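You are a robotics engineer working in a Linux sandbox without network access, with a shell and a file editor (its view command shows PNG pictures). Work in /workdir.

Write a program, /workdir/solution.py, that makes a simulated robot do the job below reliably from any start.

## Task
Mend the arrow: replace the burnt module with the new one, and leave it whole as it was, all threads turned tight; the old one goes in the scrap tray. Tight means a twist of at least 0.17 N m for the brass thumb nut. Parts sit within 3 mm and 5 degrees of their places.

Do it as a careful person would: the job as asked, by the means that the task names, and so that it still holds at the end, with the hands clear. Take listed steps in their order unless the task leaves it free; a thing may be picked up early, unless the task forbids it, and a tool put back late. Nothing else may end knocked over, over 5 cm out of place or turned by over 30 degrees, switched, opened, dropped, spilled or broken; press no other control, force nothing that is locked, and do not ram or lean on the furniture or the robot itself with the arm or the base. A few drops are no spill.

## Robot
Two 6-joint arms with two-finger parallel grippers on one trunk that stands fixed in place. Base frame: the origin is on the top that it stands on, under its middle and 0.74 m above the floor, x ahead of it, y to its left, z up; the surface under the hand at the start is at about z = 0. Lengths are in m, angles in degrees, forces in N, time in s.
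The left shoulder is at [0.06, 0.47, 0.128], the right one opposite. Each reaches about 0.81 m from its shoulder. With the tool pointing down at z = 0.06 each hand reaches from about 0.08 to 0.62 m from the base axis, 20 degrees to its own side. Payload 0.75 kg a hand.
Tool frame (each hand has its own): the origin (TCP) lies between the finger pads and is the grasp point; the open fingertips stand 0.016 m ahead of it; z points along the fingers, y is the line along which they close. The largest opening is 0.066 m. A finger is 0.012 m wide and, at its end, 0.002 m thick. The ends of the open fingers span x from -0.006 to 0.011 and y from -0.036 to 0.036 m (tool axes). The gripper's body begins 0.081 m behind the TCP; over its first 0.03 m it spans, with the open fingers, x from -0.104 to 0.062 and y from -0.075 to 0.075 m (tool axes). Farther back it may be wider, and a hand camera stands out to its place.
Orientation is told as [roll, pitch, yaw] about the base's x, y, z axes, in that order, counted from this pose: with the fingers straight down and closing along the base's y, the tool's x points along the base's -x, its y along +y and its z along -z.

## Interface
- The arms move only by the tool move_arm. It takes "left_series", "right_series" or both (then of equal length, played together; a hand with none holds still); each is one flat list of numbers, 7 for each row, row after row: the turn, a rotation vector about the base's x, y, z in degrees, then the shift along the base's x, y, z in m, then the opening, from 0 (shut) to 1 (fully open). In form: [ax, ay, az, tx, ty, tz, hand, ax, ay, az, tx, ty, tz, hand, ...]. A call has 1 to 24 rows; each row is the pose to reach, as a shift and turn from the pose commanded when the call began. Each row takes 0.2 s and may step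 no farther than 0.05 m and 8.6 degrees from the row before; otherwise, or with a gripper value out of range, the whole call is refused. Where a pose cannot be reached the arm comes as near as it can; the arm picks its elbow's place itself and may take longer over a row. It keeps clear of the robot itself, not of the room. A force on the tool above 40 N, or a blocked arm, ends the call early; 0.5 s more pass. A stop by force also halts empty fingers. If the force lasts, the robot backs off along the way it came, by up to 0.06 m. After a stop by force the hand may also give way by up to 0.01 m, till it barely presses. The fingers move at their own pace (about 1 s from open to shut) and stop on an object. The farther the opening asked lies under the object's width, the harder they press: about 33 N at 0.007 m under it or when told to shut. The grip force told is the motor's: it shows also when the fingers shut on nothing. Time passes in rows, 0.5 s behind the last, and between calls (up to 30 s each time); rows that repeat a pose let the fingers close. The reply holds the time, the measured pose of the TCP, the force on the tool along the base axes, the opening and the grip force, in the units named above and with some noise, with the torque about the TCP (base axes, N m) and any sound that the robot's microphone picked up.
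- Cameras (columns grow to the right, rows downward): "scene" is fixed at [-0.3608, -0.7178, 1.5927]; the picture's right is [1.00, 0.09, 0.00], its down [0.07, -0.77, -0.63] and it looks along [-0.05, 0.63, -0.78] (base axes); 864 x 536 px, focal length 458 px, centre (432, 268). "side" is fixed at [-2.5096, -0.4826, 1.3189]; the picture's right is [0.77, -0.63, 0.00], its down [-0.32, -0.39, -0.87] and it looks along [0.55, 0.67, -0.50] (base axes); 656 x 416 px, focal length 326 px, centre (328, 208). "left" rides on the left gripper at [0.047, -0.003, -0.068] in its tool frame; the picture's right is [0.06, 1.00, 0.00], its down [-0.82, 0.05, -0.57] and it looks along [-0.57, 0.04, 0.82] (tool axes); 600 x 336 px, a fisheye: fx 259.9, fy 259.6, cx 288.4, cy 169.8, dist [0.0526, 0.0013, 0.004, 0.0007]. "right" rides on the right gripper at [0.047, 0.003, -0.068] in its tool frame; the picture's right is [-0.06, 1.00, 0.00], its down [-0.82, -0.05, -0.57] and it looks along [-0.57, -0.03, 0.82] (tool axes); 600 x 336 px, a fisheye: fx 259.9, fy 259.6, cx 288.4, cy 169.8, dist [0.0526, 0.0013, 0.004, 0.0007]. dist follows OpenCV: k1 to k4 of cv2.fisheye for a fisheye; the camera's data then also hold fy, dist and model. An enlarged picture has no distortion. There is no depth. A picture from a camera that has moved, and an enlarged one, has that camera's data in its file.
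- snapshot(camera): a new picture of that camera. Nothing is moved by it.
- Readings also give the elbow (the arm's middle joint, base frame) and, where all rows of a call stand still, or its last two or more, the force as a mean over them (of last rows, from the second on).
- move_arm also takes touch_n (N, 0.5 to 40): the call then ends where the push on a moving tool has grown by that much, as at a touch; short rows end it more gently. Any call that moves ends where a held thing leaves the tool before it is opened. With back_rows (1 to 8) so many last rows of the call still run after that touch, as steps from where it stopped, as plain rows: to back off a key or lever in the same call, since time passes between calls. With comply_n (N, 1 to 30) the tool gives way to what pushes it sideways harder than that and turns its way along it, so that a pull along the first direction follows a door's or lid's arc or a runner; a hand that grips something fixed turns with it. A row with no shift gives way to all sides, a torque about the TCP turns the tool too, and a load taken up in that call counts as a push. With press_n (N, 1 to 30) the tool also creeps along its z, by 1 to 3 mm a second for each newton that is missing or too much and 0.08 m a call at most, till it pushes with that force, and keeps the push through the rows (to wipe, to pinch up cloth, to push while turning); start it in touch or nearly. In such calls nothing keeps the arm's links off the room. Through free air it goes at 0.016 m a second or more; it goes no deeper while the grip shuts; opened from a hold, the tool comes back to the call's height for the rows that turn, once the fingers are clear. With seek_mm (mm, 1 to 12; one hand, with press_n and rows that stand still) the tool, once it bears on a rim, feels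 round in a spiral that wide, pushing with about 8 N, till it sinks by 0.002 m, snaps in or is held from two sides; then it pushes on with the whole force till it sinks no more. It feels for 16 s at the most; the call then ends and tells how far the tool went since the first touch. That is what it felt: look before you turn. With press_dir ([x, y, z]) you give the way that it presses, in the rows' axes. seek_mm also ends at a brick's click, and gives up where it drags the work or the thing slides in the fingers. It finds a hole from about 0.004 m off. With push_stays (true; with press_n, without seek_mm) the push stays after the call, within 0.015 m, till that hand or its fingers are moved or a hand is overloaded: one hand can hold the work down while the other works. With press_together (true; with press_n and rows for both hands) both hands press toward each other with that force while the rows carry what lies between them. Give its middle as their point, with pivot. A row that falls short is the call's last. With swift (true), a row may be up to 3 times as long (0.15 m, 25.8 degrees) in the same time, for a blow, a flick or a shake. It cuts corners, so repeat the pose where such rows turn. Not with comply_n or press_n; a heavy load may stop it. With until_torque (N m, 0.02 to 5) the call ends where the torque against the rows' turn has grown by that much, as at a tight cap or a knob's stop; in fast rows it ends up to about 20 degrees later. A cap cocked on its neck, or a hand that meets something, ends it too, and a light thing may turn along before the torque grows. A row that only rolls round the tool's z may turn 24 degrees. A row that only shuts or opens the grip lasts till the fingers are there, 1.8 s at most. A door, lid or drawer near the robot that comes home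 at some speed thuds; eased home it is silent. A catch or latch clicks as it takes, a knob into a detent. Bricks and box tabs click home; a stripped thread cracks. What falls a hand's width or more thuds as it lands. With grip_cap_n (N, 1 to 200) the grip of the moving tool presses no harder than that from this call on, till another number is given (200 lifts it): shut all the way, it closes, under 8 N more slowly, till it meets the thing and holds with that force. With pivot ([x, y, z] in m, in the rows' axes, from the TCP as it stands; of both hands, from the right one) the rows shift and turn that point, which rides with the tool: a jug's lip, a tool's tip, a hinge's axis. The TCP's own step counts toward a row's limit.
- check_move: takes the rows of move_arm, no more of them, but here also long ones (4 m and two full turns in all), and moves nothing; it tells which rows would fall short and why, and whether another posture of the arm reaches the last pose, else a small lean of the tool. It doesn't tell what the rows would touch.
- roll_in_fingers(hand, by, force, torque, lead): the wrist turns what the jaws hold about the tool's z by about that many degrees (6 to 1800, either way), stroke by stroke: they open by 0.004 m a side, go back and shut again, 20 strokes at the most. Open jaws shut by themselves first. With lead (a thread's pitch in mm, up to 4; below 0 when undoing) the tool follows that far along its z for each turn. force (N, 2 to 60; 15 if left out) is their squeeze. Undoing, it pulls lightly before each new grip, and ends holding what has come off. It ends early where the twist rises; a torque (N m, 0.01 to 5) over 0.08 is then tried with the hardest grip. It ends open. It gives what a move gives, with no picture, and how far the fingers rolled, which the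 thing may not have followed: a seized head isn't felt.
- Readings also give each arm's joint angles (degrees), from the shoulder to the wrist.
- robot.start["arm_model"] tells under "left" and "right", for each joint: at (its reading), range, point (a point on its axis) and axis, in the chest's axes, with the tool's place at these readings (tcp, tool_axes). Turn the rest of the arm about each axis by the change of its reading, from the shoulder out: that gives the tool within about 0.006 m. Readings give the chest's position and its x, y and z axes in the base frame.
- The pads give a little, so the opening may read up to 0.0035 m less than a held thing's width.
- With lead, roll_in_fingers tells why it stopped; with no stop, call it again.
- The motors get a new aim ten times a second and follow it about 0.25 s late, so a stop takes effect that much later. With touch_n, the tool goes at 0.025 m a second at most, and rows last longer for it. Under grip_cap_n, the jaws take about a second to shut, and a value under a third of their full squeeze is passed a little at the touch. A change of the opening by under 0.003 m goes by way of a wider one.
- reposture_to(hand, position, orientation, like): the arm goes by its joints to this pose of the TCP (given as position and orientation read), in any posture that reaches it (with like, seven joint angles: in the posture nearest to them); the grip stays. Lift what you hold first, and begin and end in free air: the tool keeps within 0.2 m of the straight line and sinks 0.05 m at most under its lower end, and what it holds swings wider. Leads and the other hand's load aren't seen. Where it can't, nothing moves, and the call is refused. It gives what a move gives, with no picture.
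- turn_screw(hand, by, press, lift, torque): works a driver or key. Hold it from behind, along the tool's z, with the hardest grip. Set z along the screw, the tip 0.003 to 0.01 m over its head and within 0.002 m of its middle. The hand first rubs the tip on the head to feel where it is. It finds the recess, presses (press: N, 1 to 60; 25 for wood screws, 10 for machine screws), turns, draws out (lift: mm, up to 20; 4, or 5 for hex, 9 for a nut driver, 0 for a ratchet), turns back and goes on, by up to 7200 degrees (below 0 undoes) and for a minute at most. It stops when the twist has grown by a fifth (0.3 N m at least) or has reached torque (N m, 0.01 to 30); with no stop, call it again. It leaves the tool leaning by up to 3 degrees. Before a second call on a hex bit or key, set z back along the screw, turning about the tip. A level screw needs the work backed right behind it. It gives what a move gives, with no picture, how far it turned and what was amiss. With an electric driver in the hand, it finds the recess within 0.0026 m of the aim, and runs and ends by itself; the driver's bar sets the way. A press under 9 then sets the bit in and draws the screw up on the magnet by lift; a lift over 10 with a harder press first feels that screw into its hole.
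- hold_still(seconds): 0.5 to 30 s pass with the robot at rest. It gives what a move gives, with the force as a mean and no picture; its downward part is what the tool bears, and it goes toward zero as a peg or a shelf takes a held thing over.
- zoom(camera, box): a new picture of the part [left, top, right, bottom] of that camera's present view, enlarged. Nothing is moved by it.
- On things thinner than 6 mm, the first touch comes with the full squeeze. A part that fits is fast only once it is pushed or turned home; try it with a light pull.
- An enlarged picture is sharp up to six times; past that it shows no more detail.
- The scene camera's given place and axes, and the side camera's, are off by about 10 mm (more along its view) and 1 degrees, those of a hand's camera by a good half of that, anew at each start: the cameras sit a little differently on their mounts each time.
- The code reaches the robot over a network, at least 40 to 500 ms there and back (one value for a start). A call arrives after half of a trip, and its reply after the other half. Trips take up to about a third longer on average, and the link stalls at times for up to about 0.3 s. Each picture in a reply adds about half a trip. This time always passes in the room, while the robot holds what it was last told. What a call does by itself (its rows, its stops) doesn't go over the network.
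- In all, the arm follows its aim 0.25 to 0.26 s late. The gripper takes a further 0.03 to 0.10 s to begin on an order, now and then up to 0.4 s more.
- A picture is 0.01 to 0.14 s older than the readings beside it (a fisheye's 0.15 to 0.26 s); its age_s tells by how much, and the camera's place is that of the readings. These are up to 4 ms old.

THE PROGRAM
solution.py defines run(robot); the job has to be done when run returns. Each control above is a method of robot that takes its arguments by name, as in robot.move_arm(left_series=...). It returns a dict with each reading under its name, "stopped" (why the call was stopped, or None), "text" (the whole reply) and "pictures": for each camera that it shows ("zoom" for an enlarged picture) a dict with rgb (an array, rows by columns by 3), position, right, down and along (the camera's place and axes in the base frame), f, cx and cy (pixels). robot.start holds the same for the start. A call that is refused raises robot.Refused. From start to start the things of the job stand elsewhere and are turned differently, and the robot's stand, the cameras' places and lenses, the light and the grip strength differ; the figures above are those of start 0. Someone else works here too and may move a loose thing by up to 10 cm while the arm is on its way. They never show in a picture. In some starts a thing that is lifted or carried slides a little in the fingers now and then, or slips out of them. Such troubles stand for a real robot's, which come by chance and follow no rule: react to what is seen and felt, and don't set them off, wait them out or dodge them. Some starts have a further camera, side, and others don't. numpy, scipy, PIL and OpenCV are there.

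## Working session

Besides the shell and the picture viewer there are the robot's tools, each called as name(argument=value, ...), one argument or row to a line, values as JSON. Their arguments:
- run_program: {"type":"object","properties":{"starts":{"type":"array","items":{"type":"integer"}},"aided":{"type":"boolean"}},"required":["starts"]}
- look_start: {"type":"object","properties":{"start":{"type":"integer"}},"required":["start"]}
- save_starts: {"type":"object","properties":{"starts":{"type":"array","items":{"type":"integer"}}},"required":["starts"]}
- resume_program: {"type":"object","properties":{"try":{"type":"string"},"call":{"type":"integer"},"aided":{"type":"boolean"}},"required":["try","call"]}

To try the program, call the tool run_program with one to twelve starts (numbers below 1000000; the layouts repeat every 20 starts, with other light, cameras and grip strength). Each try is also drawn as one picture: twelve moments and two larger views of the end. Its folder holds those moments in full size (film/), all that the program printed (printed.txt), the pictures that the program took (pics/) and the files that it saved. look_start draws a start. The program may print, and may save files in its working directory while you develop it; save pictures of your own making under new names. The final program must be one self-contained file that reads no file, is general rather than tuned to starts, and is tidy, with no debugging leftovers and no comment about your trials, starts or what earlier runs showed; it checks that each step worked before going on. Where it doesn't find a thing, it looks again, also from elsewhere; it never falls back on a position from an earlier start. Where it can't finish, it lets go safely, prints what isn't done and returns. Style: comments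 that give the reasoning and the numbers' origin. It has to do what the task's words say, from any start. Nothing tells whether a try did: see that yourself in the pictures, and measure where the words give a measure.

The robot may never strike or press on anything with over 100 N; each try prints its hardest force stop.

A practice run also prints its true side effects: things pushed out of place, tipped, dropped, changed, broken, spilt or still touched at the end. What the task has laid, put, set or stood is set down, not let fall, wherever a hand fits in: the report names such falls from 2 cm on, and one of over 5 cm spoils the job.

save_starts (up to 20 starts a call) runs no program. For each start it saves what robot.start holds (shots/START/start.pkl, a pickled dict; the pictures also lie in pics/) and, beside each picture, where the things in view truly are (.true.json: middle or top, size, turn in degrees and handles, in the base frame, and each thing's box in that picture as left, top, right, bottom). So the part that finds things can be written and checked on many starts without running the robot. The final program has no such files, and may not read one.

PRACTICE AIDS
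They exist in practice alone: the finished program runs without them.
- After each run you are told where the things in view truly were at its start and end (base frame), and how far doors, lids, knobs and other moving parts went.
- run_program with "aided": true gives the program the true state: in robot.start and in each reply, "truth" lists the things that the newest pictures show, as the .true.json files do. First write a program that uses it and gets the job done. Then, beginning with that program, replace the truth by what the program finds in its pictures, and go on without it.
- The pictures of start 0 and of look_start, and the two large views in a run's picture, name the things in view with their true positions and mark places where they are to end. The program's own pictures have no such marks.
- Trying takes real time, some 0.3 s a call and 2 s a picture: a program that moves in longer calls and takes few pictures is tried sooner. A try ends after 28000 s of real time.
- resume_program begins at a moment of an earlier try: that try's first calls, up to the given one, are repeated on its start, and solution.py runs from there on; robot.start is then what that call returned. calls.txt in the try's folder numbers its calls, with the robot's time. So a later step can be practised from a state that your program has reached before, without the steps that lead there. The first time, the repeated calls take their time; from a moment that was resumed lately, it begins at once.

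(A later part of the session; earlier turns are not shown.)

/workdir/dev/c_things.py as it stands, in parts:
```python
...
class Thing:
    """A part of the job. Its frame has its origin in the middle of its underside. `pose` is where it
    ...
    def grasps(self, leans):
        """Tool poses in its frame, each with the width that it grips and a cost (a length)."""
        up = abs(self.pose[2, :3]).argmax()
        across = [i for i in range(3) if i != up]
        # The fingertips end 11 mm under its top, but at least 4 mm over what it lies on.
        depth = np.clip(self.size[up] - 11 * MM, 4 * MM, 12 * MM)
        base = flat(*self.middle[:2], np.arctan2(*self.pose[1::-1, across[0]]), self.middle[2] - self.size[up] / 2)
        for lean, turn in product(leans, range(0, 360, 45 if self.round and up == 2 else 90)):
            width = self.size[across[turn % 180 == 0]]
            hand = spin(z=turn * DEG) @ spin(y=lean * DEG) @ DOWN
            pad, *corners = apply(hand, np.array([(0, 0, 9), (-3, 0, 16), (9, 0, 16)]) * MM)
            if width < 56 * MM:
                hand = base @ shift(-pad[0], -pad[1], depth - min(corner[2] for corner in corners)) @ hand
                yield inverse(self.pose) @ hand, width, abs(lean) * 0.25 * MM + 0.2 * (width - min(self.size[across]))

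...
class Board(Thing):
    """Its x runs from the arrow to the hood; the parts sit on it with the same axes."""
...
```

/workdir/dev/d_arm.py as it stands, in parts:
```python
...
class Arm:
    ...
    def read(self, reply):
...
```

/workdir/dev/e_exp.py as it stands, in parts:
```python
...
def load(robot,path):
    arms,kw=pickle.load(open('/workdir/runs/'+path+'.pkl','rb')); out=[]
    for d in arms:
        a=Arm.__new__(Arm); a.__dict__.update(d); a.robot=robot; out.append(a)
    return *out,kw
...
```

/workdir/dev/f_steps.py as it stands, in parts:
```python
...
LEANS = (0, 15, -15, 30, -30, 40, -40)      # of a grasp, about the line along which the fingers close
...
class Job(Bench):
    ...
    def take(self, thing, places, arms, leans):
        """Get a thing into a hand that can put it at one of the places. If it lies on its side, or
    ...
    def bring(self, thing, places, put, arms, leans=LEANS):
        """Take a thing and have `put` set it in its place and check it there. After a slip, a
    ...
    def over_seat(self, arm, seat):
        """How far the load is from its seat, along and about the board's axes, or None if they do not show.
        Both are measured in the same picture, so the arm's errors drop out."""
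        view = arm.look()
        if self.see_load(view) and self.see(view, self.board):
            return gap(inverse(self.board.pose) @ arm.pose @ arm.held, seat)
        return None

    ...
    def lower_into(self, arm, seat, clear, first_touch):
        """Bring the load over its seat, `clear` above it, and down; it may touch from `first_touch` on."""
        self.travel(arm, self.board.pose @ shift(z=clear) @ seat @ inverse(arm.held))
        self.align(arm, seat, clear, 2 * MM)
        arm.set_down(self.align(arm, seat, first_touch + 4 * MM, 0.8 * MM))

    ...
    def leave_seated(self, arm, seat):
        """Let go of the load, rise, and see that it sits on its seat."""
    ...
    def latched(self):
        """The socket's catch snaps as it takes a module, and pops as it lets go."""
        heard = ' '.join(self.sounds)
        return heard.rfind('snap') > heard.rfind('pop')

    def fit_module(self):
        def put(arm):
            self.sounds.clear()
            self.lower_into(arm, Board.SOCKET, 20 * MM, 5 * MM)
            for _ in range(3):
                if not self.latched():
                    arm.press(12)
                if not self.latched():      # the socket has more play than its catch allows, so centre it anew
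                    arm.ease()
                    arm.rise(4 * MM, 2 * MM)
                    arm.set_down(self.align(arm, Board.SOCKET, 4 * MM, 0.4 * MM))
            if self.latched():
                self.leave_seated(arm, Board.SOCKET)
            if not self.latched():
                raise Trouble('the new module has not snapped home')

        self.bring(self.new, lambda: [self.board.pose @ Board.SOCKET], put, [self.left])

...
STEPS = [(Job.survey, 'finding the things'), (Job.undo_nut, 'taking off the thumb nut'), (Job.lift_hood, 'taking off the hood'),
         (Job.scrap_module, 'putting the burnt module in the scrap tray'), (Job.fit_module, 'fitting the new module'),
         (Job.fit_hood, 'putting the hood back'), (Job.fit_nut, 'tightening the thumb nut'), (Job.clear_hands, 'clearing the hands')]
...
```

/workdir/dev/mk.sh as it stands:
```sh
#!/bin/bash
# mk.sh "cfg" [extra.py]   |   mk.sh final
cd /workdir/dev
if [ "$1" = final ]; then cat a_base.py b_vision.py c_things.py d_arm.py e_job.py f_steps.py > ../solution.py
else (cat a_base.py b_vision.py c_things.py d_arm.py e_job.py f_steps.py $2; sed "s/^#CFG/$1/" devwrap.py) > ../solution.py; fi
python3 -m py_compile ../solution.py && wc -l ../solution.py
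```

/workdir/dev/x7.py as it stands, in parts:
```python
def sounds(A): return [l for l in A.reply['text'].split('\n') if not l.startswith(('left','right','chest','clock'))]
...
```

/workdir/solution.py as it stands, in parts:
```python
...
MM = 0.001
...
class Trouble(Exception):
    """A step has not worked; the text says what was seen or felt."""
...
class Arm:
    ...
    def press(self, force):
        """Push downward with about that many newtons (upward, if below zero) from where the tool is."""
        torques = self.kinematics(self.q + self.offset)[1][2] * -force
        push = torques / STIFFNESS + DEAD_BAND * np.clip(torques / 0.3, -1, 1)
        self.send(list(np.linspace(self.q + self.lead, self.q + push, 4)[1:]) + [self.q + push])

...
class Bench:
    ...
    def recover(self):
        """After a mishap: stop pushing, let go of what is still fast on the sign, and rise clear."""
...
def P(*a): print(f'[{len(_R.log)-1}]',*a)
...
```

```bash
cd /workdir/runs; python3 - <<'E'
import pickle,numpy as np
L=pickle.load(open('038_start100/log.pkl','rb'))
for i in list(range(308,316))+list(range(359,365))+list(range(404,413)):
    n,k,r=L[i]; print(i,n,len(k.get('left_series',[]))//7,'HEARD' if r.get('heard') else '',repr(r.get('heard')),r.get('left_position'),r.get('left_orientation'),r.get('left_opening'),r.get('left_wrist_force'),r.get('clock'),[ (t['centre'],t['foot_top_z'],t['tilt']) for t in r.get('truth',[]) if 'new mod' in t['name']] if n=='snapshot' else '')
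print(L[410][2]['text'][-300:])
print(L[411][2]['text'])
E
grep -a "HEARD" 0*/printed.txt | awk '{print $3,$4,$5}' | sort | uniq -c
```

```text
308 move_arm 2  None [0.1344, 0.1263, 0.0388] [-1.1, 0.1, -41.9] 0.0228 [0.5, 0.4, -3.2] 757.6 
309 snapshot 0  None None None None None None [([0.137, 0.128, 0.027], [0.017, 0.036], 0)]
310 move_arm 8  None [0.1347, 0.1256, 0.034] [-1.3, -0.1, -42.1] 0.0229 [-1.4, 2.9, 17.8] 761.5 
311 move_arm 4  None [0.1347, 0.1256, 0.034] [-1.3, -0.2, -42.1] 0.0228 [0.0, 1.3, 19.5] 763.4 
312 snapshot 0  None None None None None None [([0.137, 0.127, 0.022], [0.012, 0.031], 0)]
313 move_arm 3  None [0.1348, 0.1256, 0.0341] [-1.3, -0.2, -42.1] 0.0228 [-1.3, 3.7, 3.6] 766.1 
314 move_arm 5 HEARD 'snap' [0.1351, 0.1254, 0.035] [-1.3, -0.3, -42.1] 0.0228 [0.2, -3.6, -8.5] 768.2 
315 snapshot 0  None None None None None None [([0.137, 0.127, 0.023], [0.013, 0.032], 0)]
359 move_arm 6  None [0.1323, 0.121, 0.0338] [-1.3, 0.5, -42.3] 0.0228 [-0.9, 0.4, 12.2] 832.5 
360 move_arm 4  None [0.1323, 0.121, 0.0338] [-1.2, 0.5, -42.3] 0.0228 [0.0, 3.0, 16.0] 834.4 
361 snapshot 0  None None None None None None [([0.135, 0.123, 0.022], [0.012, 0.031], 0)]
362 move_arm 3  None [0.1323, 0.121, 0.0339] [-1.2, 0.5, -42.3] 0.0228 [0.7, -0.5, 2.7] 837.0 
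363 move_arm 5 HEARD 'snap' [0.1318, 0.1214, 0.0354] [-1.3, 0.6, -42.2] 0.0228 [1.5, -3.8, -8.6] 839.0 
364 snapshot 0  None None None None None None [([0.134, 0.123, 0.023], [0.014, 0.033], 0)]
404 snapshot 0  None None None None None None [([0.132, 0.122, 0.025], [0.015, 0.034], 0)]
405 move_arm 6  None [0.1303, 0.1193, 0.0342] [-1.6, 1.3, -42.8] 0.0228 [0.1, 0.0, 9.6] 898.1 
406 move_arm 4  None [0.1303, 0.1192, 0.0341] [-1.7, 1.3, -42.8] 0.0228 [1.0, 0.4, 17.1] 899.9 
407 snapshot 0  None None None None None None [([0.132, 0.121, 0.022], [0.012, 0.032], 1)]
408 move_arm 3  None [0.1302, 0.1192, 0.034] [-1.7, 1.3, -42.7] 0.0228 [-0.1, 1.1, 1.1] 902.5 
409 move_arm 6  None [0.1258, 0.1174, 0.0343] [-2.1, 1.4, -43.1] 0.0433 [-1.8, -0.9, 1.5] 905.1 
410 move_arm 11 HEARD 'pop' [0.1249, 0.1186, 0.0664] [-2.5, 1.7, -42.9] 0.0438 [-0.1, -0.4, -4.6] 908.4 
411 snapshot 0  None None None None None None [([0.135, 0.126, 0.022], [0.012, 0.031], 0)]
412 move_arm 9  None [0.2448, 0.0365, 0.1066] [-1.2, 0.2, -43.0] 0.0658 [-4.1, 7.7, -2.1] 912.6 
659
right_finger_force: 0.1
right_joint angles: [5.2, -29.0, 0.0, 118.3, 4.3, 92.2, 6.1]
right_elbow: [-0.033, -0.478, 0.4189]
left joints allow a turn about the tool's z of: [200.0, -140.0]
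chest position: [0.0, 0.0, 0.1279]
chest axes: [[1.0, 0.0, 0.0], [0.0, 1.0, 0.0], [0.0, 0.0, 1.0]]
heard: pop
taken
     18 pop  
     14 snap  
```

```bash
cd /workdir/runs; for d in 033_start2 035_start1{00,03,06,09,15,19}; do echo == $d; python3 - $d <<'E'
import sys,re
L=open(sys.argv[1]+'/printed.txt',errors='ignore').read().split('\n')
for i,l in enumerate(L):
    if ' GRIP ' in l and ('nut' not in l or float(l.split(',')[2])<35):
        s=[x for x in L[max(0,i-6):i] if 'settle' in x]
        h=[x for x in L[i:i+8] if ' held ' in x]
        print(l[:95],'|',s[-1].split('settle')[1][:22] if s else '','|',h[0].split('held')[1][:45] if h else '')
E
done
```

```text
== 033_start2
[184] GRIP hood left 0.047 (256.1,70.4,42.7,y-13.0,t0.9)  |  [-0.3   0.38  0.57 -0 |  True [ -0.33   0.26 -30.06] tilt 0.8 
[244] GRIP burnt module left 0.0227 (274.3,66.2,40.3,y166.7,t29.8)  |  [-0.42  0.33  0.46  0 | 
[279] GRIP new module left 0.0227 (255.6,-30.2,24.5,y-81.9,t0.5)  |  [-0.35 -0.25 -1.2  -0 |  True [ -0.46   0.05 -22.97] tilt 0.6 
[317] GRIP hood left 0.047 (141.7,161.5,28.0,y-13.3,t1.1)  |  [ 0.17  0.72  0.81  0 |  True [  0.68   0.01 -28.69] tilt 0.3 
[350] GRIP thumb nut left 0.0241 (140.0,80.8,18.1,y-85.9,t0.1)  |  [-0.45  0.56 -1.18 -0 |  True [  0.82   0.07 -18.4 ] tilt 0.1 
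== 035_start100
[190] GRIP hood left 0.047 (123.2,136.3,42.9,y-42.6,t0.8)  |  [ 0.35  0.44  0.57  0 |  True [ -1.27   0.04 -30.4 ] tilt 0.7 
[221] GRIP burnt module left 0.0228 (130.6,129.7,34.7,y137.4,t29.4)  |  [ 0.02 -0.13 -1.32  0 |  False [  7.26  -0.21 -21.06] tilt 29.2 
[264] GRIP new module right 0.0449 (77.1,-57.7,24.9,y-20.0,t30.1)  |  [ 0.08 -0.08  0.41  0 |  True [  8.16  -1.24 -23.81] tilt 30.1 
[285] GRIP new module left 0.0228 (156.1,-34.4,21.4,y-156.3,t0.2)  |  [ 0.01 -0.14 -0.54 -0 |  True [ -0.16   0.18 -20.79] tilt 1.0 
[316] GRIP hood left 0.047 (238.5,39.1,26.8,y-43.7,t0.3)  |  [-0.56  0.32  0.45  0 |  True [  3.09   0.13 -26.86] tilt 0.8 
[349] GRIP thumb nut left 0.0239 (38.6,220.6,18.7,y156.0,t0.2)  |  [-0.66  0.43 -1.4  -0 |  True [ -0.44  -0.04 -18.68] tilt 0.5 
== 035_start103
[187] GRIP hood left 0.0471 (268.4,76.2,41.5,y-43.8,t0.1)  |  [ 0.27  0.37  0.19  0 |  True [  0.72  -0.09 -28.2 ] tilt 0.4 
[219] GRIP burnt module left 0.0228 (282.4,61.7,37.1,y-43.9,t29.7)  |  [-0.77  0.14 -0.7  -0 |  False [  7.96   0.11 -21.35] tilt 29.9 
[254] GRIP new module left 0.0228 (174.1,-170.3,30.3,y-21.3,t40.4)  |  [ 0.32 -0.49 -0.57 -0 |  True [-12.78   0.09 -23.75] tilt 39.8 
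[286] GRIP hood left 0.0471 (241.1,238.7,29.8,y-43.5,t0.9)  |  [ 0.38 -0.31  0.59 -0 |  True [ -0.61   0.04 -29.76] tilt 0.2 
[318] GRIP thumb nut left 0.0238 (179.7,159.3,18.8,y-24.2,t0.6)  |  [-0.04  0.05 -0.55 -0 |  True [  0.55   0.07 -19.22] tilt 0.6 
== 035_start106
[187] GRIP hood left 0.0471 (364.7,47.3,41.7,y9.8,t0.2)  |  [-0.18  0.69  0.31  0 |  True [  0.59  -0.   -29.14] tilt 0.4 
[217] GRIP burnt module left 0.0229 (382.4,49.8,41.2,y-170.5,t19.6)  |  [ 0.14  0.45  0.14 -0 |  True [ -6.15  -0.21 -26.74] tilt 19.4 
[247] GRIP burnt module right 0.0229 (303.5,-61.5,22.4,y55.2,t0.5)  |  [ 0.29 -0.32 -0.85  0 |  True [  0.56  -0.   -22.04] tilt 0.8 
[283] GRIP new module left 0.0229 (272.1,-112.5,24.1,y-21.2,t14.6)  |  [-0.44 -0.42  0.47 -0 |  True [ -3.06   0.02 -23.31] tilt 13.7 
[318] GRIP hood left 0.0471 (221.7,81.9,26.6,y9.9,t0.4)  |  [ 0.17  0.66 -1.21 -0 |  True [ -0.19  -0.05 -26.73] tilt 1.1 
[356] GRIP thumb nut left 0.0239 (260.5,0.5,21.4,y167.9,t0.5)  |  [-0.22  0.1   0.59 -0 |  True [  0.21  -0.14 -21.01] tilt 0.3 
== 035_start109
[192] GRIP hood left 0.047 (195.8,10.5,41.7,y7.5,t0.4)  |  [-0.34 -0.62  0.14 -0 |  True [  1.33   0.28 -29.48] tilt 0.7 
[223] GRIP burnt module left 0.0228 (214.6,14.0,35.4,y7.0,t29.9)  |  [-0.58 -0.13  0.47 -0 |  False [  8.74   0.07 -22.  ] tilt 30.1 
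[255] GRIP new module right 0.0228 (287.6,-114.7,21.1,y36.4,t0.2)  |  [ 0.01  0.14 -1.15 -0 |  True [ -0.71   0.06 -21.91] tilt 0.2 
[276] GRIP new module left 0.0228 (300.0,24.5,22.2,y36.7,t0.1)  |  [ 0.59 -0.07  0.06  0 |  True [  0.02  -0.02 -22.31] tilt 0.2 
[325] GRIP hood left 0.047 (319.9,198.6,27.9,y7.9,t0.5)  |  [-0.04  0.2   1.33 -0 |  True [ -0.03   0.05 -28.18] tilt 0.2 
[357] GRIP thumb nut left 0.024 (320.1,99.9,20.2,y-64.4,t0.5)  |  [ 0.02  0.23 -0.54  0 |  True [  1.03   0.11 -20.26] tilt 0.7 
== 035_start115
[205] GRIP hood left 0.0471 (149.8,-58.0,39.1,y-3.4,t0.7)  |  [-0.5  -0.21  0.87 -0 |  True [ -0.24  -0.01 -27.1 ] tilt 0.3 
[244] GRIP burnt module left 0.0228 (167.5,-59.3,39.2,y176.4,t20.4)  |  [ 0.22  0.29  1.1   0 |  False [ -6.32   0.16 -26.35] tilt 20.5 
[275] GRIP new module left 0.0448 (374.8,159.2,23.5,y175.9,t15.4)  |  [ 0.17  0.48 -1.15 -0 |  True [  5.17   0.29 -23.29] tilt 14.9 
[296] GRIP new module left 0.0228 (319.4,160.1,22.4,y176.0,t0.7)  |  [ 0.64  0.32 -1.1   0 |  True [ -1.07   0.2  -22.3 ] tilt 0.6 
[321] GRIP hood left 0.0471 (301.1,82.3,27.1,y-3.8,t0.1)  |  [-0.42  0.53  0.57 -0 |  True [  0.73  -0.01 -27.14] tilt 0.6 
[356] GRIP thumb nut left 0.0236 (278.5,1.0,19.2,y-124.6,t0.7)  |  [ 0.41 -0.22  0.15 -0 |  True [  1.55   0.15 -19.53] tilt 0.8 
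== 035_start119
[227] GRIP hood left 0.0471 (161.9,-3.2,38.9,y-17.6,t0.5)  |  [0.2  0.55 0.73 0.04  |  True [ -0.06  -0.03 -26.21] tilt 0.2 
[260] GRIP burnt module left 0.0229 (173.9,-7.2,39.1,y-16.7,t20.1)  |  [-0.24  0.14 -0.82  0 |  False [ -6.87   0.01 -25.48] tilt 20.0 
[289] GRIP new module left 0.0229 (329.5,56.5,24.2,y-44.2,t0.5)  |  [-0.04 -0.39 -0.53 -0 |  True [  0.79   0.04 -22.25] tilt 0.7 
[318] GRIP hood left 0.0471 (80.1,199.9,26.7,y-17.4,t0.9)  |  [ 0.45  0.18 -0.63 -0 |  True [ -0.7    0.19 -27.19] tilt 0.9 
[354] GRIP thumb nut left 0.0236 (278.5,3.5,20.0,y149.8,t0.8)  |  [ 0.21  0.24  0.43  0 |  True [ -0.43  -0.02 -19.14] tilt 1.1 
```

```bash
cd /workdir/dev; python3 - <<'E'
def sub(f,a,b):
    s=open(f).read(); assert s.count(a)==1,(f,a,s.count(a)); open(f,'w').write(s.replace(a,b))
f='f_steps.py'
s=open(f).read()
a=s.index("            for _ in range(3):\n                if not self.latched():"); b=s.index("        self.bring(self.new,")
s=s[:a]+'''            for force in (10, 16):
                if not self.latched():
                    arm.press(force)
            if not self.latched() and (over := self.over_seat(arm, Board.SOCKET)) is not None and over[2] > 1.8 * MM:
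                raise Trouble("the new module stands on the socket's rim")
            self.leave_seated(arm, Board.SOCKET)
            if not self.latched():      # it is then taken out again, with a fresh grasp
                raise Trouble('the new module has not snapped home')

'''+s[b:]
open(f,'w').write(s)
E
cat > x12.py <<'E'
_first=[True]
_li=Job.lower_into
def _exp(self):
    arm=self.take(self.new, lambda: [self.board.pose @ Board.SOCKET], [self.left], LEANS)
    self.sounds.clear()
    self.lower_into(arm, Board.SOCKET, 20 * MM, 5 * MM)
    for force in (8, 14, 20):
        arm.press(force)
    self.over_seat(arm, Board.SOCKET)
    self.leave_seated(arm, Board.SOCKET)
    P('LATCHED',self.latched())
    Thing.DEPTH=9*MM
    self.fit_module()
def _exp2(self):
    def put(arm):
        self.sounds.clear()
        self.lower_into(arm, Board.SOCKET, 20 * MM, 5 * MM)
        for force in (8, 14, 20):
            arm.press(force)
        self.over_seat(arm, Board.SOCKET)
        self.leave_seated(arm, Board.SOCKET)
    self.bring(self.new, lambda: [self.board.pose @ Board.SOCKET], put, [self.left])
    P('LATCHED',self.latched())
    Thing.DEPTH=9*MM
    self.recover()
    self.fit_module()
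Thing.DEPTH=11*MM
STEPS[4]=(_exp2,'exp')
E
sed -i 's/np.clip(self.size\[up\] - 11 \* MM, 4 \* MM, 12 \* MM)/np.clip(self.size[up] - self.DEPTH, 4 * MM, 12 * MM)/' c_things.py
./mk.sh "RESUME=('035_start100',3);REPLAY=303;UNTIL=4" x12.py
python3 - <<'E'
f='/workdir/dev/c_things.py'
s=open(f).read()
s=s.replace("""        # The fingertips end 11 mm under its top, but at least 4 mm over what it lies on.
        depth = np.clip(self.size[up] - self.DEPTH, 4 * MM, 12 * MM)""","""        # The fingertips end 9 mm under its top. They sink by up to 3 mm as they grip, and
        # even then have to stay over the socket's frame, which is 5 mm high.
        depth = min(self.size[up] - 9 * MM, 12 * MM)""")
open(f,'w').write(s)
E
grep -n "depth = " c_things.py ../solution.py
```

```text
1936 ../solution.py
c_things.py:87:        depth = min(self.size[up] - 9 * MM, 12 * MM)
../solution.py:478:        depth = np.clip(self.size[up] - self.DEPTH, 4 * MM, 12 * MM)
```

resume_program(
  try="035_start100",
  call=303,
  aided=true,
)

```text
start 100: the program ran to its end; ended at 883 s after 64 calls; force stops 0; side effects: none; picture: runs/039_start100/film.png
truly, at the start (base frame, m): arrow sign board middle [0.179, 0.191, 0.024], turned -132.0 degrees; grey hood middle [0.129, 0.135, 0.026], turned -132.0 degrees; new module middle [0.17, -0.061, 0.01], turned 155.0 degrees; brass thumb nut middle [0.11, 0.152, 0.047], turned -132.0 degrees; scrap tray top [0.339, -0.049, 0.004], turned 135.0 degrees; cocktail sign leaflet middle [0.569, -0.53, 0.133], turned -90.0 degrees; orange neon curl middle [0.391, -0.34, 0.008], turned -98.0 degrees; marked clear plate middle [0.27, -0.53, 0.005], turned -90.0 degrees; blue neon vee middle [0.294, -0.315, 0.008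], turned -86.0 degrees; gel glue bottle middle [0.385, -0.725, 0.061], turned -90.0 degrees; long blue neon stroke middle [0.195, -0.315, 0.008], turned -93.0 degrees; yellow neon reel middle [0.545, 0.405, 0.018], turned -138.0 degrees; orange neon arc middle [0.225, 0.714, 0.008], turned 180.0 degrees; orange neon reel middle [0.575, 0.69, 0.018], turned -138.0 degrees
truly, at the end (base frame, m): arrow sign board middle [0.178, 0.192, 0.024], turned -133.0 degrees; grey hood middle [0.245, 0.039, 0.014], turned -134.0 degrees; new module middle [0.137, 0.127, 0.022], turned -133.0 degrees; burnt module middle [0.338, -0.051, 0.014], turned -93.0 degrees; scrap tray top [0.339, -0.049, 0.004], turned 135.0 degrees; marked clear plate middle [0.27, -0.53, 0.005], turned -90.0 degrees; blue neon vee middle [0.294, -0.315, 0.008], turned -86.0 degrees; long blue neon stroke middle [0.195, -0.315, 0.008], turned -93.0 degrees; orange neon curl middle [0.391, -0.34, 0.008], turned -98.0 degrees; scrap tray middle [0.339, -0.049, 0.012], turned 135.0 degrees; gel glue bottle middle [0.385, -0.725, 0.061], turned -90.0 degrees; cocktail sign leaflet middle [0.569, -0.53, 0.133], turned -90.0 degrees; arrow sign leaflet middle [0.557, 0.044, 0.133], turned -93.0 degrees
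]   over_seat [-0.66  0.03 17.3   0.18  0.05 -0.09] 
[344]   settle [-1.06 -0.55  1.32 -0.8   0.2  -0.03] 
[345]   fit#51 new module 0.94/62 (132.6,125.7,34.1,y-133.0,t1.0) d=[ 0.   -0.07 -0.01 -0.13 -0.16  0.01] s=0.4 
[345]   held True [-10.91   0.   -24.62] tilt 29.5 
[345]   fit#52 sign 0.87/128 (173.9,192.0,0.6,y-132.9,t0.2) d=[ 0.03  0.47  0.63 -0.1  -0.17  0.08] s=0.3 
[345]   over_seat [ 1.7  -0.03 21.5   0.59 -0.72 -0.1 ] 
[346]   fit#53 new module 0.94/62 (132.6,125.6,34.1,y-133.0,t1.0) d=[ 0.04 -0.03 -0.05 -0.01 -0.03 -0.02] s=0.4 
[346]   held True [-10.89   0.01 -24.69] tilt 29.5 
[346]   fit#54 sign 0.87/129 (174.0,192.2,0.4,y-132.9,t0.2) d=[ 0.12  0.22  0.43 -0.04 -0.15 -0.04] s=0.3 
[346]   over_seat [ 1.91  0.13 21.71  0.67 -0.73 -0.07] 
[353]   settle [ 0.05  0.17  0.4   0.07  0.3  -0.05] 
[354]   fit#55 new module 0.85/56 (133.9,127.3,21.7,y-132.9,t0.1) d=[ 0.09 -0.02 -0.07 -0.09 -0.06  0.07] s=0.4 
[354]   fit#56 new module 0.85/56 (134.0,127.2,21.6,y-132.9,t0.2) d=[ 0.16 -0.12 -0.15 -0.27 -0.11  0.11] s=0.4 
[354]   held True [-10.86   0.05 -24.78] tilt 29.4 
[354]   fit#57 sign 0.83/109 (173.8,191.6,0.4,y-132.8,t0.2) d=[-0.14 -0.6   0.4  -0.12 -0.16  0.09] s=0.4 
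[354]   over_seat [-0.67 -0.45  9.29 -0.23 -0.13 -0.08] 
[361]   settle [ 0.37  0.05  1.38 -0.14  0.29  0.03] 
[362]   fit#58 new module 0.86/57 (134.1,126.4,22.8,y-132.7,t0.4) d=[ 0.03 -0.09 -0.05 -0.1  -0.01  0.09] s=0.4 
[362]   held True [-10.82   0.   -24.86] tilt 29.3 
[362]   fit#59 sign 0.86/114 (173.8,191.6,0.6,y-132.9,t0.2) d=[-0.04 -0.06  0.6  -0.14 -0.14 -0.05] s=0.3 
[362]   over_seat [-0.24  0.38 10.11 -0.03 -0.34  0.17] 
[363]   HEARD snap
[363]   set_down 10.1 -> (131.4,128.5,40.1,y-42.8,t29.9) F [-5.3  8.6 19.3] load (133.5,126.3,13.1,y-132.9,t0.6) 
[367]   fit#60 sign 0.92/157 (173.7,191.7,1.0,y-132.9,t0.2) d=[-0.05  0.12  0.99 -0.06 -0.16 -0.03] s=0.3 
[367]   fit#61 new module 0.86/67 (134.1,126.1,13.0,y-132.8,t0.4) d=[ 0.47 -0.47  0.08  0.31 -0.19  0.08] s=0.6 
[367]   off_seat new module [ 0.02  0.66  0.08 -0.07  0.36  0.08] 
[367] CHECKPOINT 4 _exp2 [('arrow sig', [0.178, 0.192, 0.024], -133.0, 0), ('grey hood', [0.245, 0.039, 0.014], -134.0, 0), ('new modul', [0.137, 0.127, 0.022], -133.0, 0), ('brass thu', [0.043, 0.219, 0.007], -48.0, 0), ('burnt mod', [0.338, -0.051, 0.014], -93.0, 0), ('marked cl', [0.27, -0.53, 0.005], -90.0, 0), ('scrap tra', [0.339, -0.049, 0.012], 135.0, 0), ('gel glue ', [0.385, -0.725, 0.061], -90.0, 0)]
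The arrow is mended.
```

```bash
cd /workdir/runs; grep -av "fit#\|settle" 039_start100/printed.txt | awk '/\[303\]/{f=1} f' | cut -c1-170 | head -32; cd ../dev; ./mk.sh ""
```

```text
[303]   held True [  0.5   -0.02 -21.  ] tilt 0.6 
[303]   over_seat [-0.04  0.88  0.08  0.45  0.27  0.03] 
[307]   off_seat new module [-0.21  1.07 -0.95  0.69  0.03  0.04] 
[307] LATCHED False
[308] RECOVER [('arrow sig', [0.177, 0.192, 0.024], -133.0, 0), ('grey hood', [0.245, 0.039, 0.014], -134.0, 0), ('new modul', [0.137, 0.127, 0.022], -133.0, 0), ('brass 
[309] plan_pull (-0.1,-4.4,28.4,y90.2,t29.7) [ 0.    0.5  -0.87] hold (111.7,53.2,10.6,y95.7,t35.0) [-0.41 -0.41 -0.82] 
[310] travel left (260.0,446.5,220.0,y0.0,t0.0) miss [ 1.6   0.58 -0.01  0.03 -0.3   0.  ] q [  6. -30. 120.   1.  90.   7.] sag [ 0.08 -0.61 -0.04  0.11 -0.51  0.02] 
[311] travel right (136.0,65.6,69.5,y-37.4,t35.0) miss [ 0.32 -7.53 -8.72 -1.48 -0.14  0.21] q [ 77.  22.  99.  18.  28. 111.] sag [ 0.02 -0.45 -0.23  0.53 -1.34 -0.79] 
[317]   set_down 6.4 -> (138.2,66.3,27.1,y-37.4,t34.9) F [-0.2 -1.4  7.7] load None 
[318]   press right 13 -> (138.5,66.8,26.8,y-37.3,t35.3) F [ 0.8  1.5 21.8] other [-2.3 -0.4 -1.4] 
[319] travel left (131.5,130.9,63.8,y-42.9,t29.9) miss [-1.83  4.33 -1.66  0.7   0.32 -0.21] q [ 89.  -4. 134. -37.  34.  76.] sag [-0.03 -0.29 -0.23 -0.83 -0.77  0.99] 
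[331]   HEARD snap
[331] GRIP new module left 0.0228 (131.5,128.8,39.9,y-43.1,t30.0) 
[332]   HEARD pop
[332]   press left -2 -> (131.5,128.3,41.2,y-43.0,t30.1) F [-1.1  0.3 -4.4] other [ 0.2 -0.8 18.2] 
[333]   press left -4 -> (131.4,125.6,45.7,y-43.1,t30.8) F [ 0.6 -1.7 -4.5] other [-0.5  0.6 18. ] 
[334]   press left -6 -> (131.1,121.6,53.2,y-42.8,t31.9) F [-0.1 -1.9 -4.4] other [ 0.   1.1 18.4] 
[337]   held True [-10.97  -0.03 -25.01] tilt 30.0 
[340] travel right (260.0,-446.5,220.0,y0.0,t0.0) miss [1.18 6.   1.96 1.64 0.01 1.44] q [  5. -30. 119.   5.  92.   5.] sag [-0.09 -0.55  0.06 -0.19 -1.15 -0.73] 
[341] travel left (131.9,128.1,59.6,y-42.7,t30.2) miss [ 0.2   0.8  -2.72  0.14 -0.05 -0.04] q [ 89.  -2. 134. -40.  33.  79.] sag [-0.16 -0.23 -0.08 -0.91 -0.86  1.24] 
[342]   held True [-10.95   0.05 -24.58] tilt 29.7 
[342]   over_seat [-0.66  0.03 17.3   0.18  0.05 -0.09] 
[345]   held True [-10.91   0.   -24.62] tilt 29.5 
[345]   over_seat [ 1.7  -0.03 21.5   0.59 -0.72 -0.1 ] 
[346]   held True [-10.89   0.01 -24.69] tilt 29.5 
[346]   over_seat [ 1.91  0.13 21.71  0.67 -0.73 -0.07] 
[354]   held True [-10.86   0.05 -24.78] tilt 29.4 
[354]   over_seat [-0.67 -0.45  9.29 -0.23 -0.13 -0.08] 
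[362]   held True [-10.82   0.   -24.86] tilt 29.3 
[362]   over_seat [-0.24  0.38 10.11 -0.03 -0.34  0.17] 
[363]   HEARD snap
[363]   set_down 10.1 -> (131.4,128.5,40.1,y-42.8,t29.9) F [-5.3  8.6 19.3] load (133.5,126.3,13.1,y-132.9,t0.6) 
1909 ../solution.py
```

run_program(
  starts=[201,202,204,205,207,208,210,211,212,213,214,217],
  aided=true,
)

```text
start 201: the program ran to its end; ended at 827 s after 443 calls; force stops 0; side effects: none; picture: runs/040_start201/film.png
truly, at the start (base frame, m): arrow sign board middle [0.234, 0.134, 0.024], turned -128.0 degrees; grey hood middle [0.188, 0.075, 0.026], turned -128.0 degrees; new module middle [0.175, -0.145, 0.01], turned -141.0 degrees; brass thumb nut middle [0.168, 0.09, 0.047], turned -128.0 degrees; scrap tray top [0.345, -0.115, 0.004], turned -90.0 degrees; scrap tray middle [0.345, -0.115, 0.012], turned -90.0 degrees; arrow sign leaflet middle [0.517, 0.038, 0.133], turned -89.0 degrees; blue neon vee middle [0.294, -0.315, 0.008], turned -86.0 degrees; orange neon curl middle [0.391, -0.34, 0.008], turned -98.0 degrees; long blue neon stroke middle [0.195, -0.315, 0.008], turned -93.0 degrees; yellow neon reel middle [0.545, 0.405, 0.018], turned -138.0 degrees
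truly, at the end (base frame, m): arrow sign board middle [0.232, 0.136, 0.024], turned -129.0 degrees; grey hood middle [0.186, 0.077, 0.026], turned -129.0 degrees; new module middle [0.197, 0.068, 0.022], turned -129.0 degrees; brass thumb nut middle [0.166, 0.093, 0.047], turned 160.0 degrees; burnt module middle [0.35, -0.113, 0.014], turned -125.0 degrees; scrap tray top [0.345, -0.115, 0.004], turned -90.0 degrees; marked clear plate middle [0.27, -0.53, 0.005], turned -90.0 degrees; blue neon vee middle [0.294, -0.315, 0.008], turned -86.0 degrees; long blue neon stroke middle [0.195, -0.315, 0.008], turned -93.0 degrees; orange neon curl middle [0.391, -0.34, 0.008], turned -98.0 degrees; gel glue bottle middle [0.385, -0.725, 0.061], turned -90.0 degrees; orange neon arc middle [0.225, 0.714, 0.008], turned 180.0 degrees; cocktail sign leaflet middle [0.569, -0.53, 0.133], turned -90.0 degrees; yellow neon reel middle [0.545, 0.405, 0.018], turned -138.0 degrees; scrap tray middle [0.345, -0.115, 0.012], turned -90.0 degrees
 5 -> (169.9,92.5,60.8,y-68.1,t1.2) F [ 0.7 -0.9 13.3] other [-0.4  0.2 -0.4] 
[423]   roll -10 -> (170.0,92.3,60.4,y-77.5,t1.3) J6 -4.1 lead -0.18 F [-0.9  2.3  8.2] T [-0.16 -0.13  0.26] op 0.024 
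[424]   roll -10 -> (169.7,92.5,59.7,y-87.7,t1.3) J6 -14.3 lead 0.03 F [-0.4 -2.4  9.2] T [ 0.08 -0.17  0.29] op 0.0235 
[425]   roll -10 -> (169.7,92.8,59.6,y-97.0,t1.4) J6 -23.7 lead -0.55 F [ 0.3 -2.4  7.4] T [ 0.02 -0.19  0.44] op 0.0235 
[430]   fit#139 sign 0.92/217 (236.4,135.7,1.0,y-129.2,t0.3) d=[-0.38  0.85  1.02  0.07  0.24 -0.48] s=0.2 
[430]   fit#140 thumb nut 0.93/75 (169.5,93.2,40.9,y-129.2,t0.2) d=[-0.34 -0.14 -0.54  0.13 -0.1  -0.  ] s=0.4 
[430]   off_seat thumb nut [ 0.32 -0.17 -0.54 -0.    0.16  0.  ] 
[434]   settle [-0.55 -0.1   1.03 -0.31  0.18 -0.19] 
[435] GRIP thumb nut left 0.024 (169.5,93.4,62.9,y70.4,t0.4) 
[435]   nut height -0.35 board (236.4,135.7,1.0,y-129.2,t0.3) 
[436]   press left 5 -> (169.7,93.5,63.0,y70.4,t0.4) F [ 0.2 -3.1 13.2] other [-0.4  1.1  0.4] 
[437]   roll -10 -> (169.7,93.6,62.4,y61.1,t0.4) J6 134.7 lead -0.68 F [0.3 0.2 9.6] T [ 0.06 -0.01  0.19] op 0.0238 
[438]   roll -10 -> (169.4,93.1,62.2,y52.1,t0.5) J6 125.6 lead -1.61 F [ 0.  -3.5  7.8] T [0.08 0.07 0.49] op 0.0235 
[438] TWIST 0.37 <4s>
[442]   fit#141 sign 0.94/297 (236.1,135.9,0.8,y-129.2,t0.1) d=[-0.34  0.2   0.76  0.11  0.07  0.  ] s=0.2 
[442]   fit#142 thumb nut 0.85/68 (169.1,93.4,40.2,y-129.2,t0.2) d=[-0.27 -0.04 -0.53  0.1   0.03  0.01] s=0.8 
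[442]   off_seat thumb nut [ 0.21 -0.18 -0.53 -0.09  0.06  0.01] 
[442] CHECKPOINT 6 fit_nut [('arrow sig', [0.232, 0.136, 0.024], -129.0, 0), ('grey hood', [0.186, 0.077, 0.026], -129.0, 0), ('new modul', [0.197, 0.068, 0.022], -129.0, 0), ('brass thu', [0.166, 0.093, 0.047], 160.0, 0), ('burnt mod', [0.35, -0.113, 0.014], -125.0, 0), ('marked cl', [0.27, -0.53, 0.005], -90.0, 0), ('scrap tra', [0.345, -0.115, 0.012], -90.0, 0)]
[442] ===== clear_hands
[443] travel left (260.0,446.4,220.0,y0.0,t0.0) miss [-0.44 -1.7   0.54 -0.34 -0.31 -0.48] q [  6. -30. 119.  -1.  93.   7.] sag [-0.23 -0.35  0.25 -0.05 -1.1   0.  ] 
[443] CHECKPOINT 7 clear_hands [('arrow sig', [0.232, 0.136, 0.024], -129.0, 0), ('grey hood', [0.186, 0.077, 0.026], -129.0, 0), ('new modul', [0.197, 0.068, 0.022], -129.0, 0), ('brass thu', [0.166, 0.093, 0.047], 160.0, 0), ('burnt mod', [0.35, -0.113, 0.014], -125.0, 0), ('marked cl', [0.27, -0.53, 0.005], -90.0, 0), ('scrap tra', [0.345, -0.115, 0.012], -90.0, 0)]
The arrow is mended.

start 202: the program ran to its end; ended at 877 s after 462 calls; force stops 0; side effects: none; picture: runs/040_start202/film.png
truly, at the start (base frame, m): arrow sign board middle [0.275, 0.147, 0.024], turned -102.0 degrees; grey hood middle [0.259, 0.074, 0.026], turned -102.0 degrees; new module middle [0.257, -0.024, 0.01], turned -171.0 degrees; brass thumb nut middle [0.235, 0.079, 0.047], turned -102.0 degrees; scrap tray top [0.345, -0.115, 0.004], turned -90.0 degrees; scrap tray middle [0.345, -0.115, 0.012], turned -90.0 degrees; arrow sign leaflet middle [0.538, 0.051, 0.133], turned -96.0 degrees; yellow neon reel middle [0.545, 0.405, 0.018], turned -138.0 degrees; blue neon vee middle [0.295, -0.315, 0.008], turned -86.0 degrees; orange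 neon curl middle [0.392, -0.34, 0.008], turned -98.0 degrees; long blue neon stroke middle [0.195, -0.315, 0.008], turned -93.0 degrees
truly, at the end (base frame, m): arrow sign board middle [0.269, 0.143, 0.024], turned -104.0 degrees; grey hood middle [0.252, 0.07, 0.026], turned -104.0 degrees; new module middle [0.266, 0.066, 0.022], turned -104.0 degrees; brass thumb nut middle [0.228, 0.076, 0.047], turned 51.0 degrees; burnt module middle [0.347, -0.117, 0.014], turned 59.0 degrees; scrap tray top [0.345, -0.115, 0.004], turned -90.0 degrees; marked clear plate middle [0.27, -0.53, 0.005], turned -90.0 degrees; blue neon vee middle [0.295, -0.315, 0.008], turned -86.0 degrees; long blue neon stroke middle [0.195, -0.315, 0.008], turned -93.0 degrees; orange neon curl middle [0.392, -0.34, 0.008], turned -98.0 degrees; cocktail sign leaflet middle [0.569, -0.53, 0.133], turned -90.0 degrees; gel glue bottle middle [0.385, -0.725, 0.061], turned -90.0 degrees; orange neon arc middle [0.225, 0.714, 0.008], turned -180.0 degrees; yellow neon reel middle [0.545, 0.405, 0.018], turned -138.0 degrees; scrap tray middle [0.345, -0.115, 0.012], turned -90.0 degrees; white neon leg middle [0.273, 0.83, 0.008], turned -93.0 degrees
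0.0235 
[444]   roll -10 -> (227.9,73.1,62.8,y-78.9,t0.3) J6 -15.3 lead -0.67 F [ 0.7 -2.  -0.6] T [0.06 0.11 0.35] op 0.0234 
[445]   press left 5 -> (227.4,73.2,61.3,y-79.2,t0.3) F [-0.9 -0.3  8.4] other [-0.1  0.3  0.4] 
[446]   roll -10 -> (227.5,73.3,61.1,y-88.0,t0.4) J6 -24.4 lead -0.94 F [-3.   3.5  6.3] T [-0.13 -0.22  0.39] op 0.0235 
[451]   fit#154 sign 0.89/244 (270.5,139.0,0.9,y-104.5,t0.1) d=[-0.03 -1.2   0.89  0.05 -0.05  0.16] s=0.2 
[451]   fit#155 thumb nut 0.90/71 (227.5,72.8,40.6,y-104.5,t0.1) d=[ 0.03  0.22 -0.48 -0.09 -0.06 -0.  ] s=0.4 
[451]   off_seat thumb nut [-0.22 -0.02 -0.48  0.08 -0.07 -0.  ] 
[453]   settle [-0.33 -0.26 -0.35 -0.12  0.51 -0.62] 
[454] GRIP thumb nut left 0.0239 (227.4,71.3,61.9,y79.9,t0.5) 
[454]   nut height -0.16 board (270.5,139.0,0.9,y-104.5,t0.1) 
[455]   press left 5 -> (227.6,71.4,62.0,y79.9,t0.5) F [ 1.9 -2.9 10.3] other [-0.4  0.3  0.1] 
[456]   roll -10 -> (227.2,70.8,61.6,y70.6,t0.8) J6 133.9 lead -0.59 F [-0.1 -2.2  9.4] T [0.03 0.   0.17] op 0.0235 
[457]   roll -10 -> (227.5,71.3,61.1,y61.1,t0.8) J6 124.3 lead -1.01 F [ 0.  -2.4  8.8] T [ 0.04 -0.09  0.43] op 0.0235 
[457] TWIST 0.31 <5s>
[461]   fit#156 sign 0.93/292 (270.6,138.8,0.3,y-104.4,t0.2) d=[ 0.05 -0.15  0.32  0.02 -0.16  0.11] s=0.2 
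[461]   fit#157 thumb nut 0.84/66 (227.4,72.5,40.0,y-104.4,t0.2) d=[-0.14  0.1  -0.17  0.13  0.31 -0.02] s=0.8 
[461]   off_seat thumb nut [-0.06 -0.17 -0.17 -0.33  0.05 -0.02] 
[461] CHECKPOINT 6 fit_nut [('arrow sig', [0.269, 0.143, 0.024], -104.0, 0), ('grey hood', [0.252, 0.07, 0.026], -104.0, 0), ('new modul', [0.266, 0.066, 0.022], -104.0, 0), ('brass thu', [0.228, 0.076, 0.047], 51.0, 0), ('burnt mod', [0.347, -0.117, 0.014], 59.0, 0), ('marked cl', [0.27, -0.53, 0.005], -90.0, 0), ('scrap tra', [0.345, -0.115, 0.012], -90.0, 0), ('gel glue ', [0.385, -0.725, 0.061], -90.0, 0)]
[461] ===== clear_hands
[462] travel left (260.0,446.6,220.0,y0.0,t0.0) miss [ 0.51  0.76  6.14 -0.01 -0.91  0.31] q [  6. -29. 118.  -2.  94.   4.] sag [ 0.2   0.15  0.18  0.1  -1.51  0.21] 
[462] CHECKPOINT 7 clear_hands [('arrow sig', [0.269, 0.143, 0.024], -104.0, 0), ('grey hood', [0.252, 0.07, 0.026], -104.0, 0), ('new modul', [0.266, 0.066, 0.022], -104.0, 0), ('brass thu', [0.228, 0.076, 0.047], 51.0, 0), ('burnt mod', [0.347, -0.117, 0.014], 59.0, 0), ('marked cl', [0.27, -0.53, 0.005], -90.0, 0), ('gel glue ', [0.385, -0.725, 0.061], -90.0, 0), ('scrap tra', [0.345, -0.115, 0.012], -90.0, 0)]
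The arrow is mended.

start 204: the program ran to its end; ended at 779 s after 394 calls; force stops 0; side effects: none; picture: runs/040_start204/film.png
truly, at the start (base frame, m): arrow sign board middle [0.189, 0.158, 0.024], turned -87.0 degrees; grey hood middle [0.193, 0.083, 0.026], turned -87.0 degrees; new module middle [0.2, -0.138, 0.01], turned -10.0 degrees; brass thumb nut middle [0.168, 0.082, 0.047], turned -87.0 degrees; scrap tray top [0.302, -0.1, 0.004], turned 24.0 degrees; scrap tray middle [0.302, -0.1, 0.012], turned 24.0 degrees; arrow sign leaflet middle [0.579, 0.041, 0.133], turned -83.0 degrees; blue neon vee middle [0.345, -0.265, 0.008], turned -86.0 degrees; long blue neon stroke middle [0.245, -0.265, 0.008], turned -93.0 degrees; orange neon curl middle [0.442, -0.29, 0.008], turned -98.0 degrees
truly, at the end (base frame, m): arrow sign board middle [0.182, 0.16, 0.024], turned -91.0 degrees; grey hood middle [0.182, 0.085, 0.026], turned -91.0 degrees; new module middle [0.196, 0.085, 0.022], turned -91.0 degrees; brass thumb nut middle [0.156, 0.085, 0.047], turned -146.0 degrees; burnt module middle [0.302, -0.101, 0.014], turned -130.0 degrees; scrap tray top [0.302, -0.1, 0.004], turned 24.0 degrees; marked clear plate middle [0.32, -0.48, 0.005], turned -90.0 degrees; long blue neon stroke middle [0.245, -0.265, 0.008], turned -93.0 degrees; blue neon vee middle [0.345, -0.265, 0.008], turned -86.0 degrees; gel glue bottle middle [0.435, -0.675, 0.061], turned -90.0 degrees; orange neon curl middle [0.442, -0.29, 0.008], turned -98.0 degrees; orange neon arc middle [0.275, 0.765, 0.008], turned -180.0 degrees; cocktail sign leaflet middle [0.619, -0.48, 0.133], turned -90.0 degrees; yellow neon reel middle [0.595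, 0.455, 0.018], turned -138.0 degrees; scrap tray middle [0.302, -0.1, 0.012], turned 24.0 degrees
oll -10 -> (155.1,84.3,62.2,y-91.2,t0.5) J6 -17.3 lead -1.09 F [-1.   1.5  7.5] T [-0.12  0.04  0.33] op 0.0235 
[376]   roll -10 -> (155.3,84.8,62.2,y-100.9,t0.7) J6 -26.8 lead -1.55 F [-0.6  2.6  6.8] T [-0.11  0.04  0.48] op 0.0235 
[381]   fit#155 sign 0.87/216 (180.7,158.6,0.3,y-90.2,t0.0) d=[-1.27  1.24  0.32  0.04  0.01 -0.61] s=0.2 
[381]   fit#156 thumb nut 0.91/72 (155.1,83.8,40.8,y-90.2,t0.1) d=[-0.32  0.21 -0.42 -0.13 -0.05 -0.  ] s=0.4 
[381]   off_seat thumb nut [-0.21 -0.32 -0.42  0.05 -0.13  0.  ] 
[384]   settle [ 0.38 -0.19 -0.13 -0.27 -0.17  0.04] 
[385] GRIP thumb nut left 0.024 (155.1,84.1,61.8,y71.0,t0.0) 
[385]   nut height 0.54 board (180.7,158.6,0.3,y-90.2,t0.0) 
[386]   press left 5 -> (155.3,84.2,61.8,y71.0,t0.1) F [ 0.1  2.1 11.6] other [-0.5 -0.2  0. ] 
[387]   roll -10 -> (155.3,84.2,60.9,y61.6,t0.4) J6 135.2 lead -0.30 F [ 0.8 -4.6 11.8] T [0.12 0.   0.26] op 0.0238 
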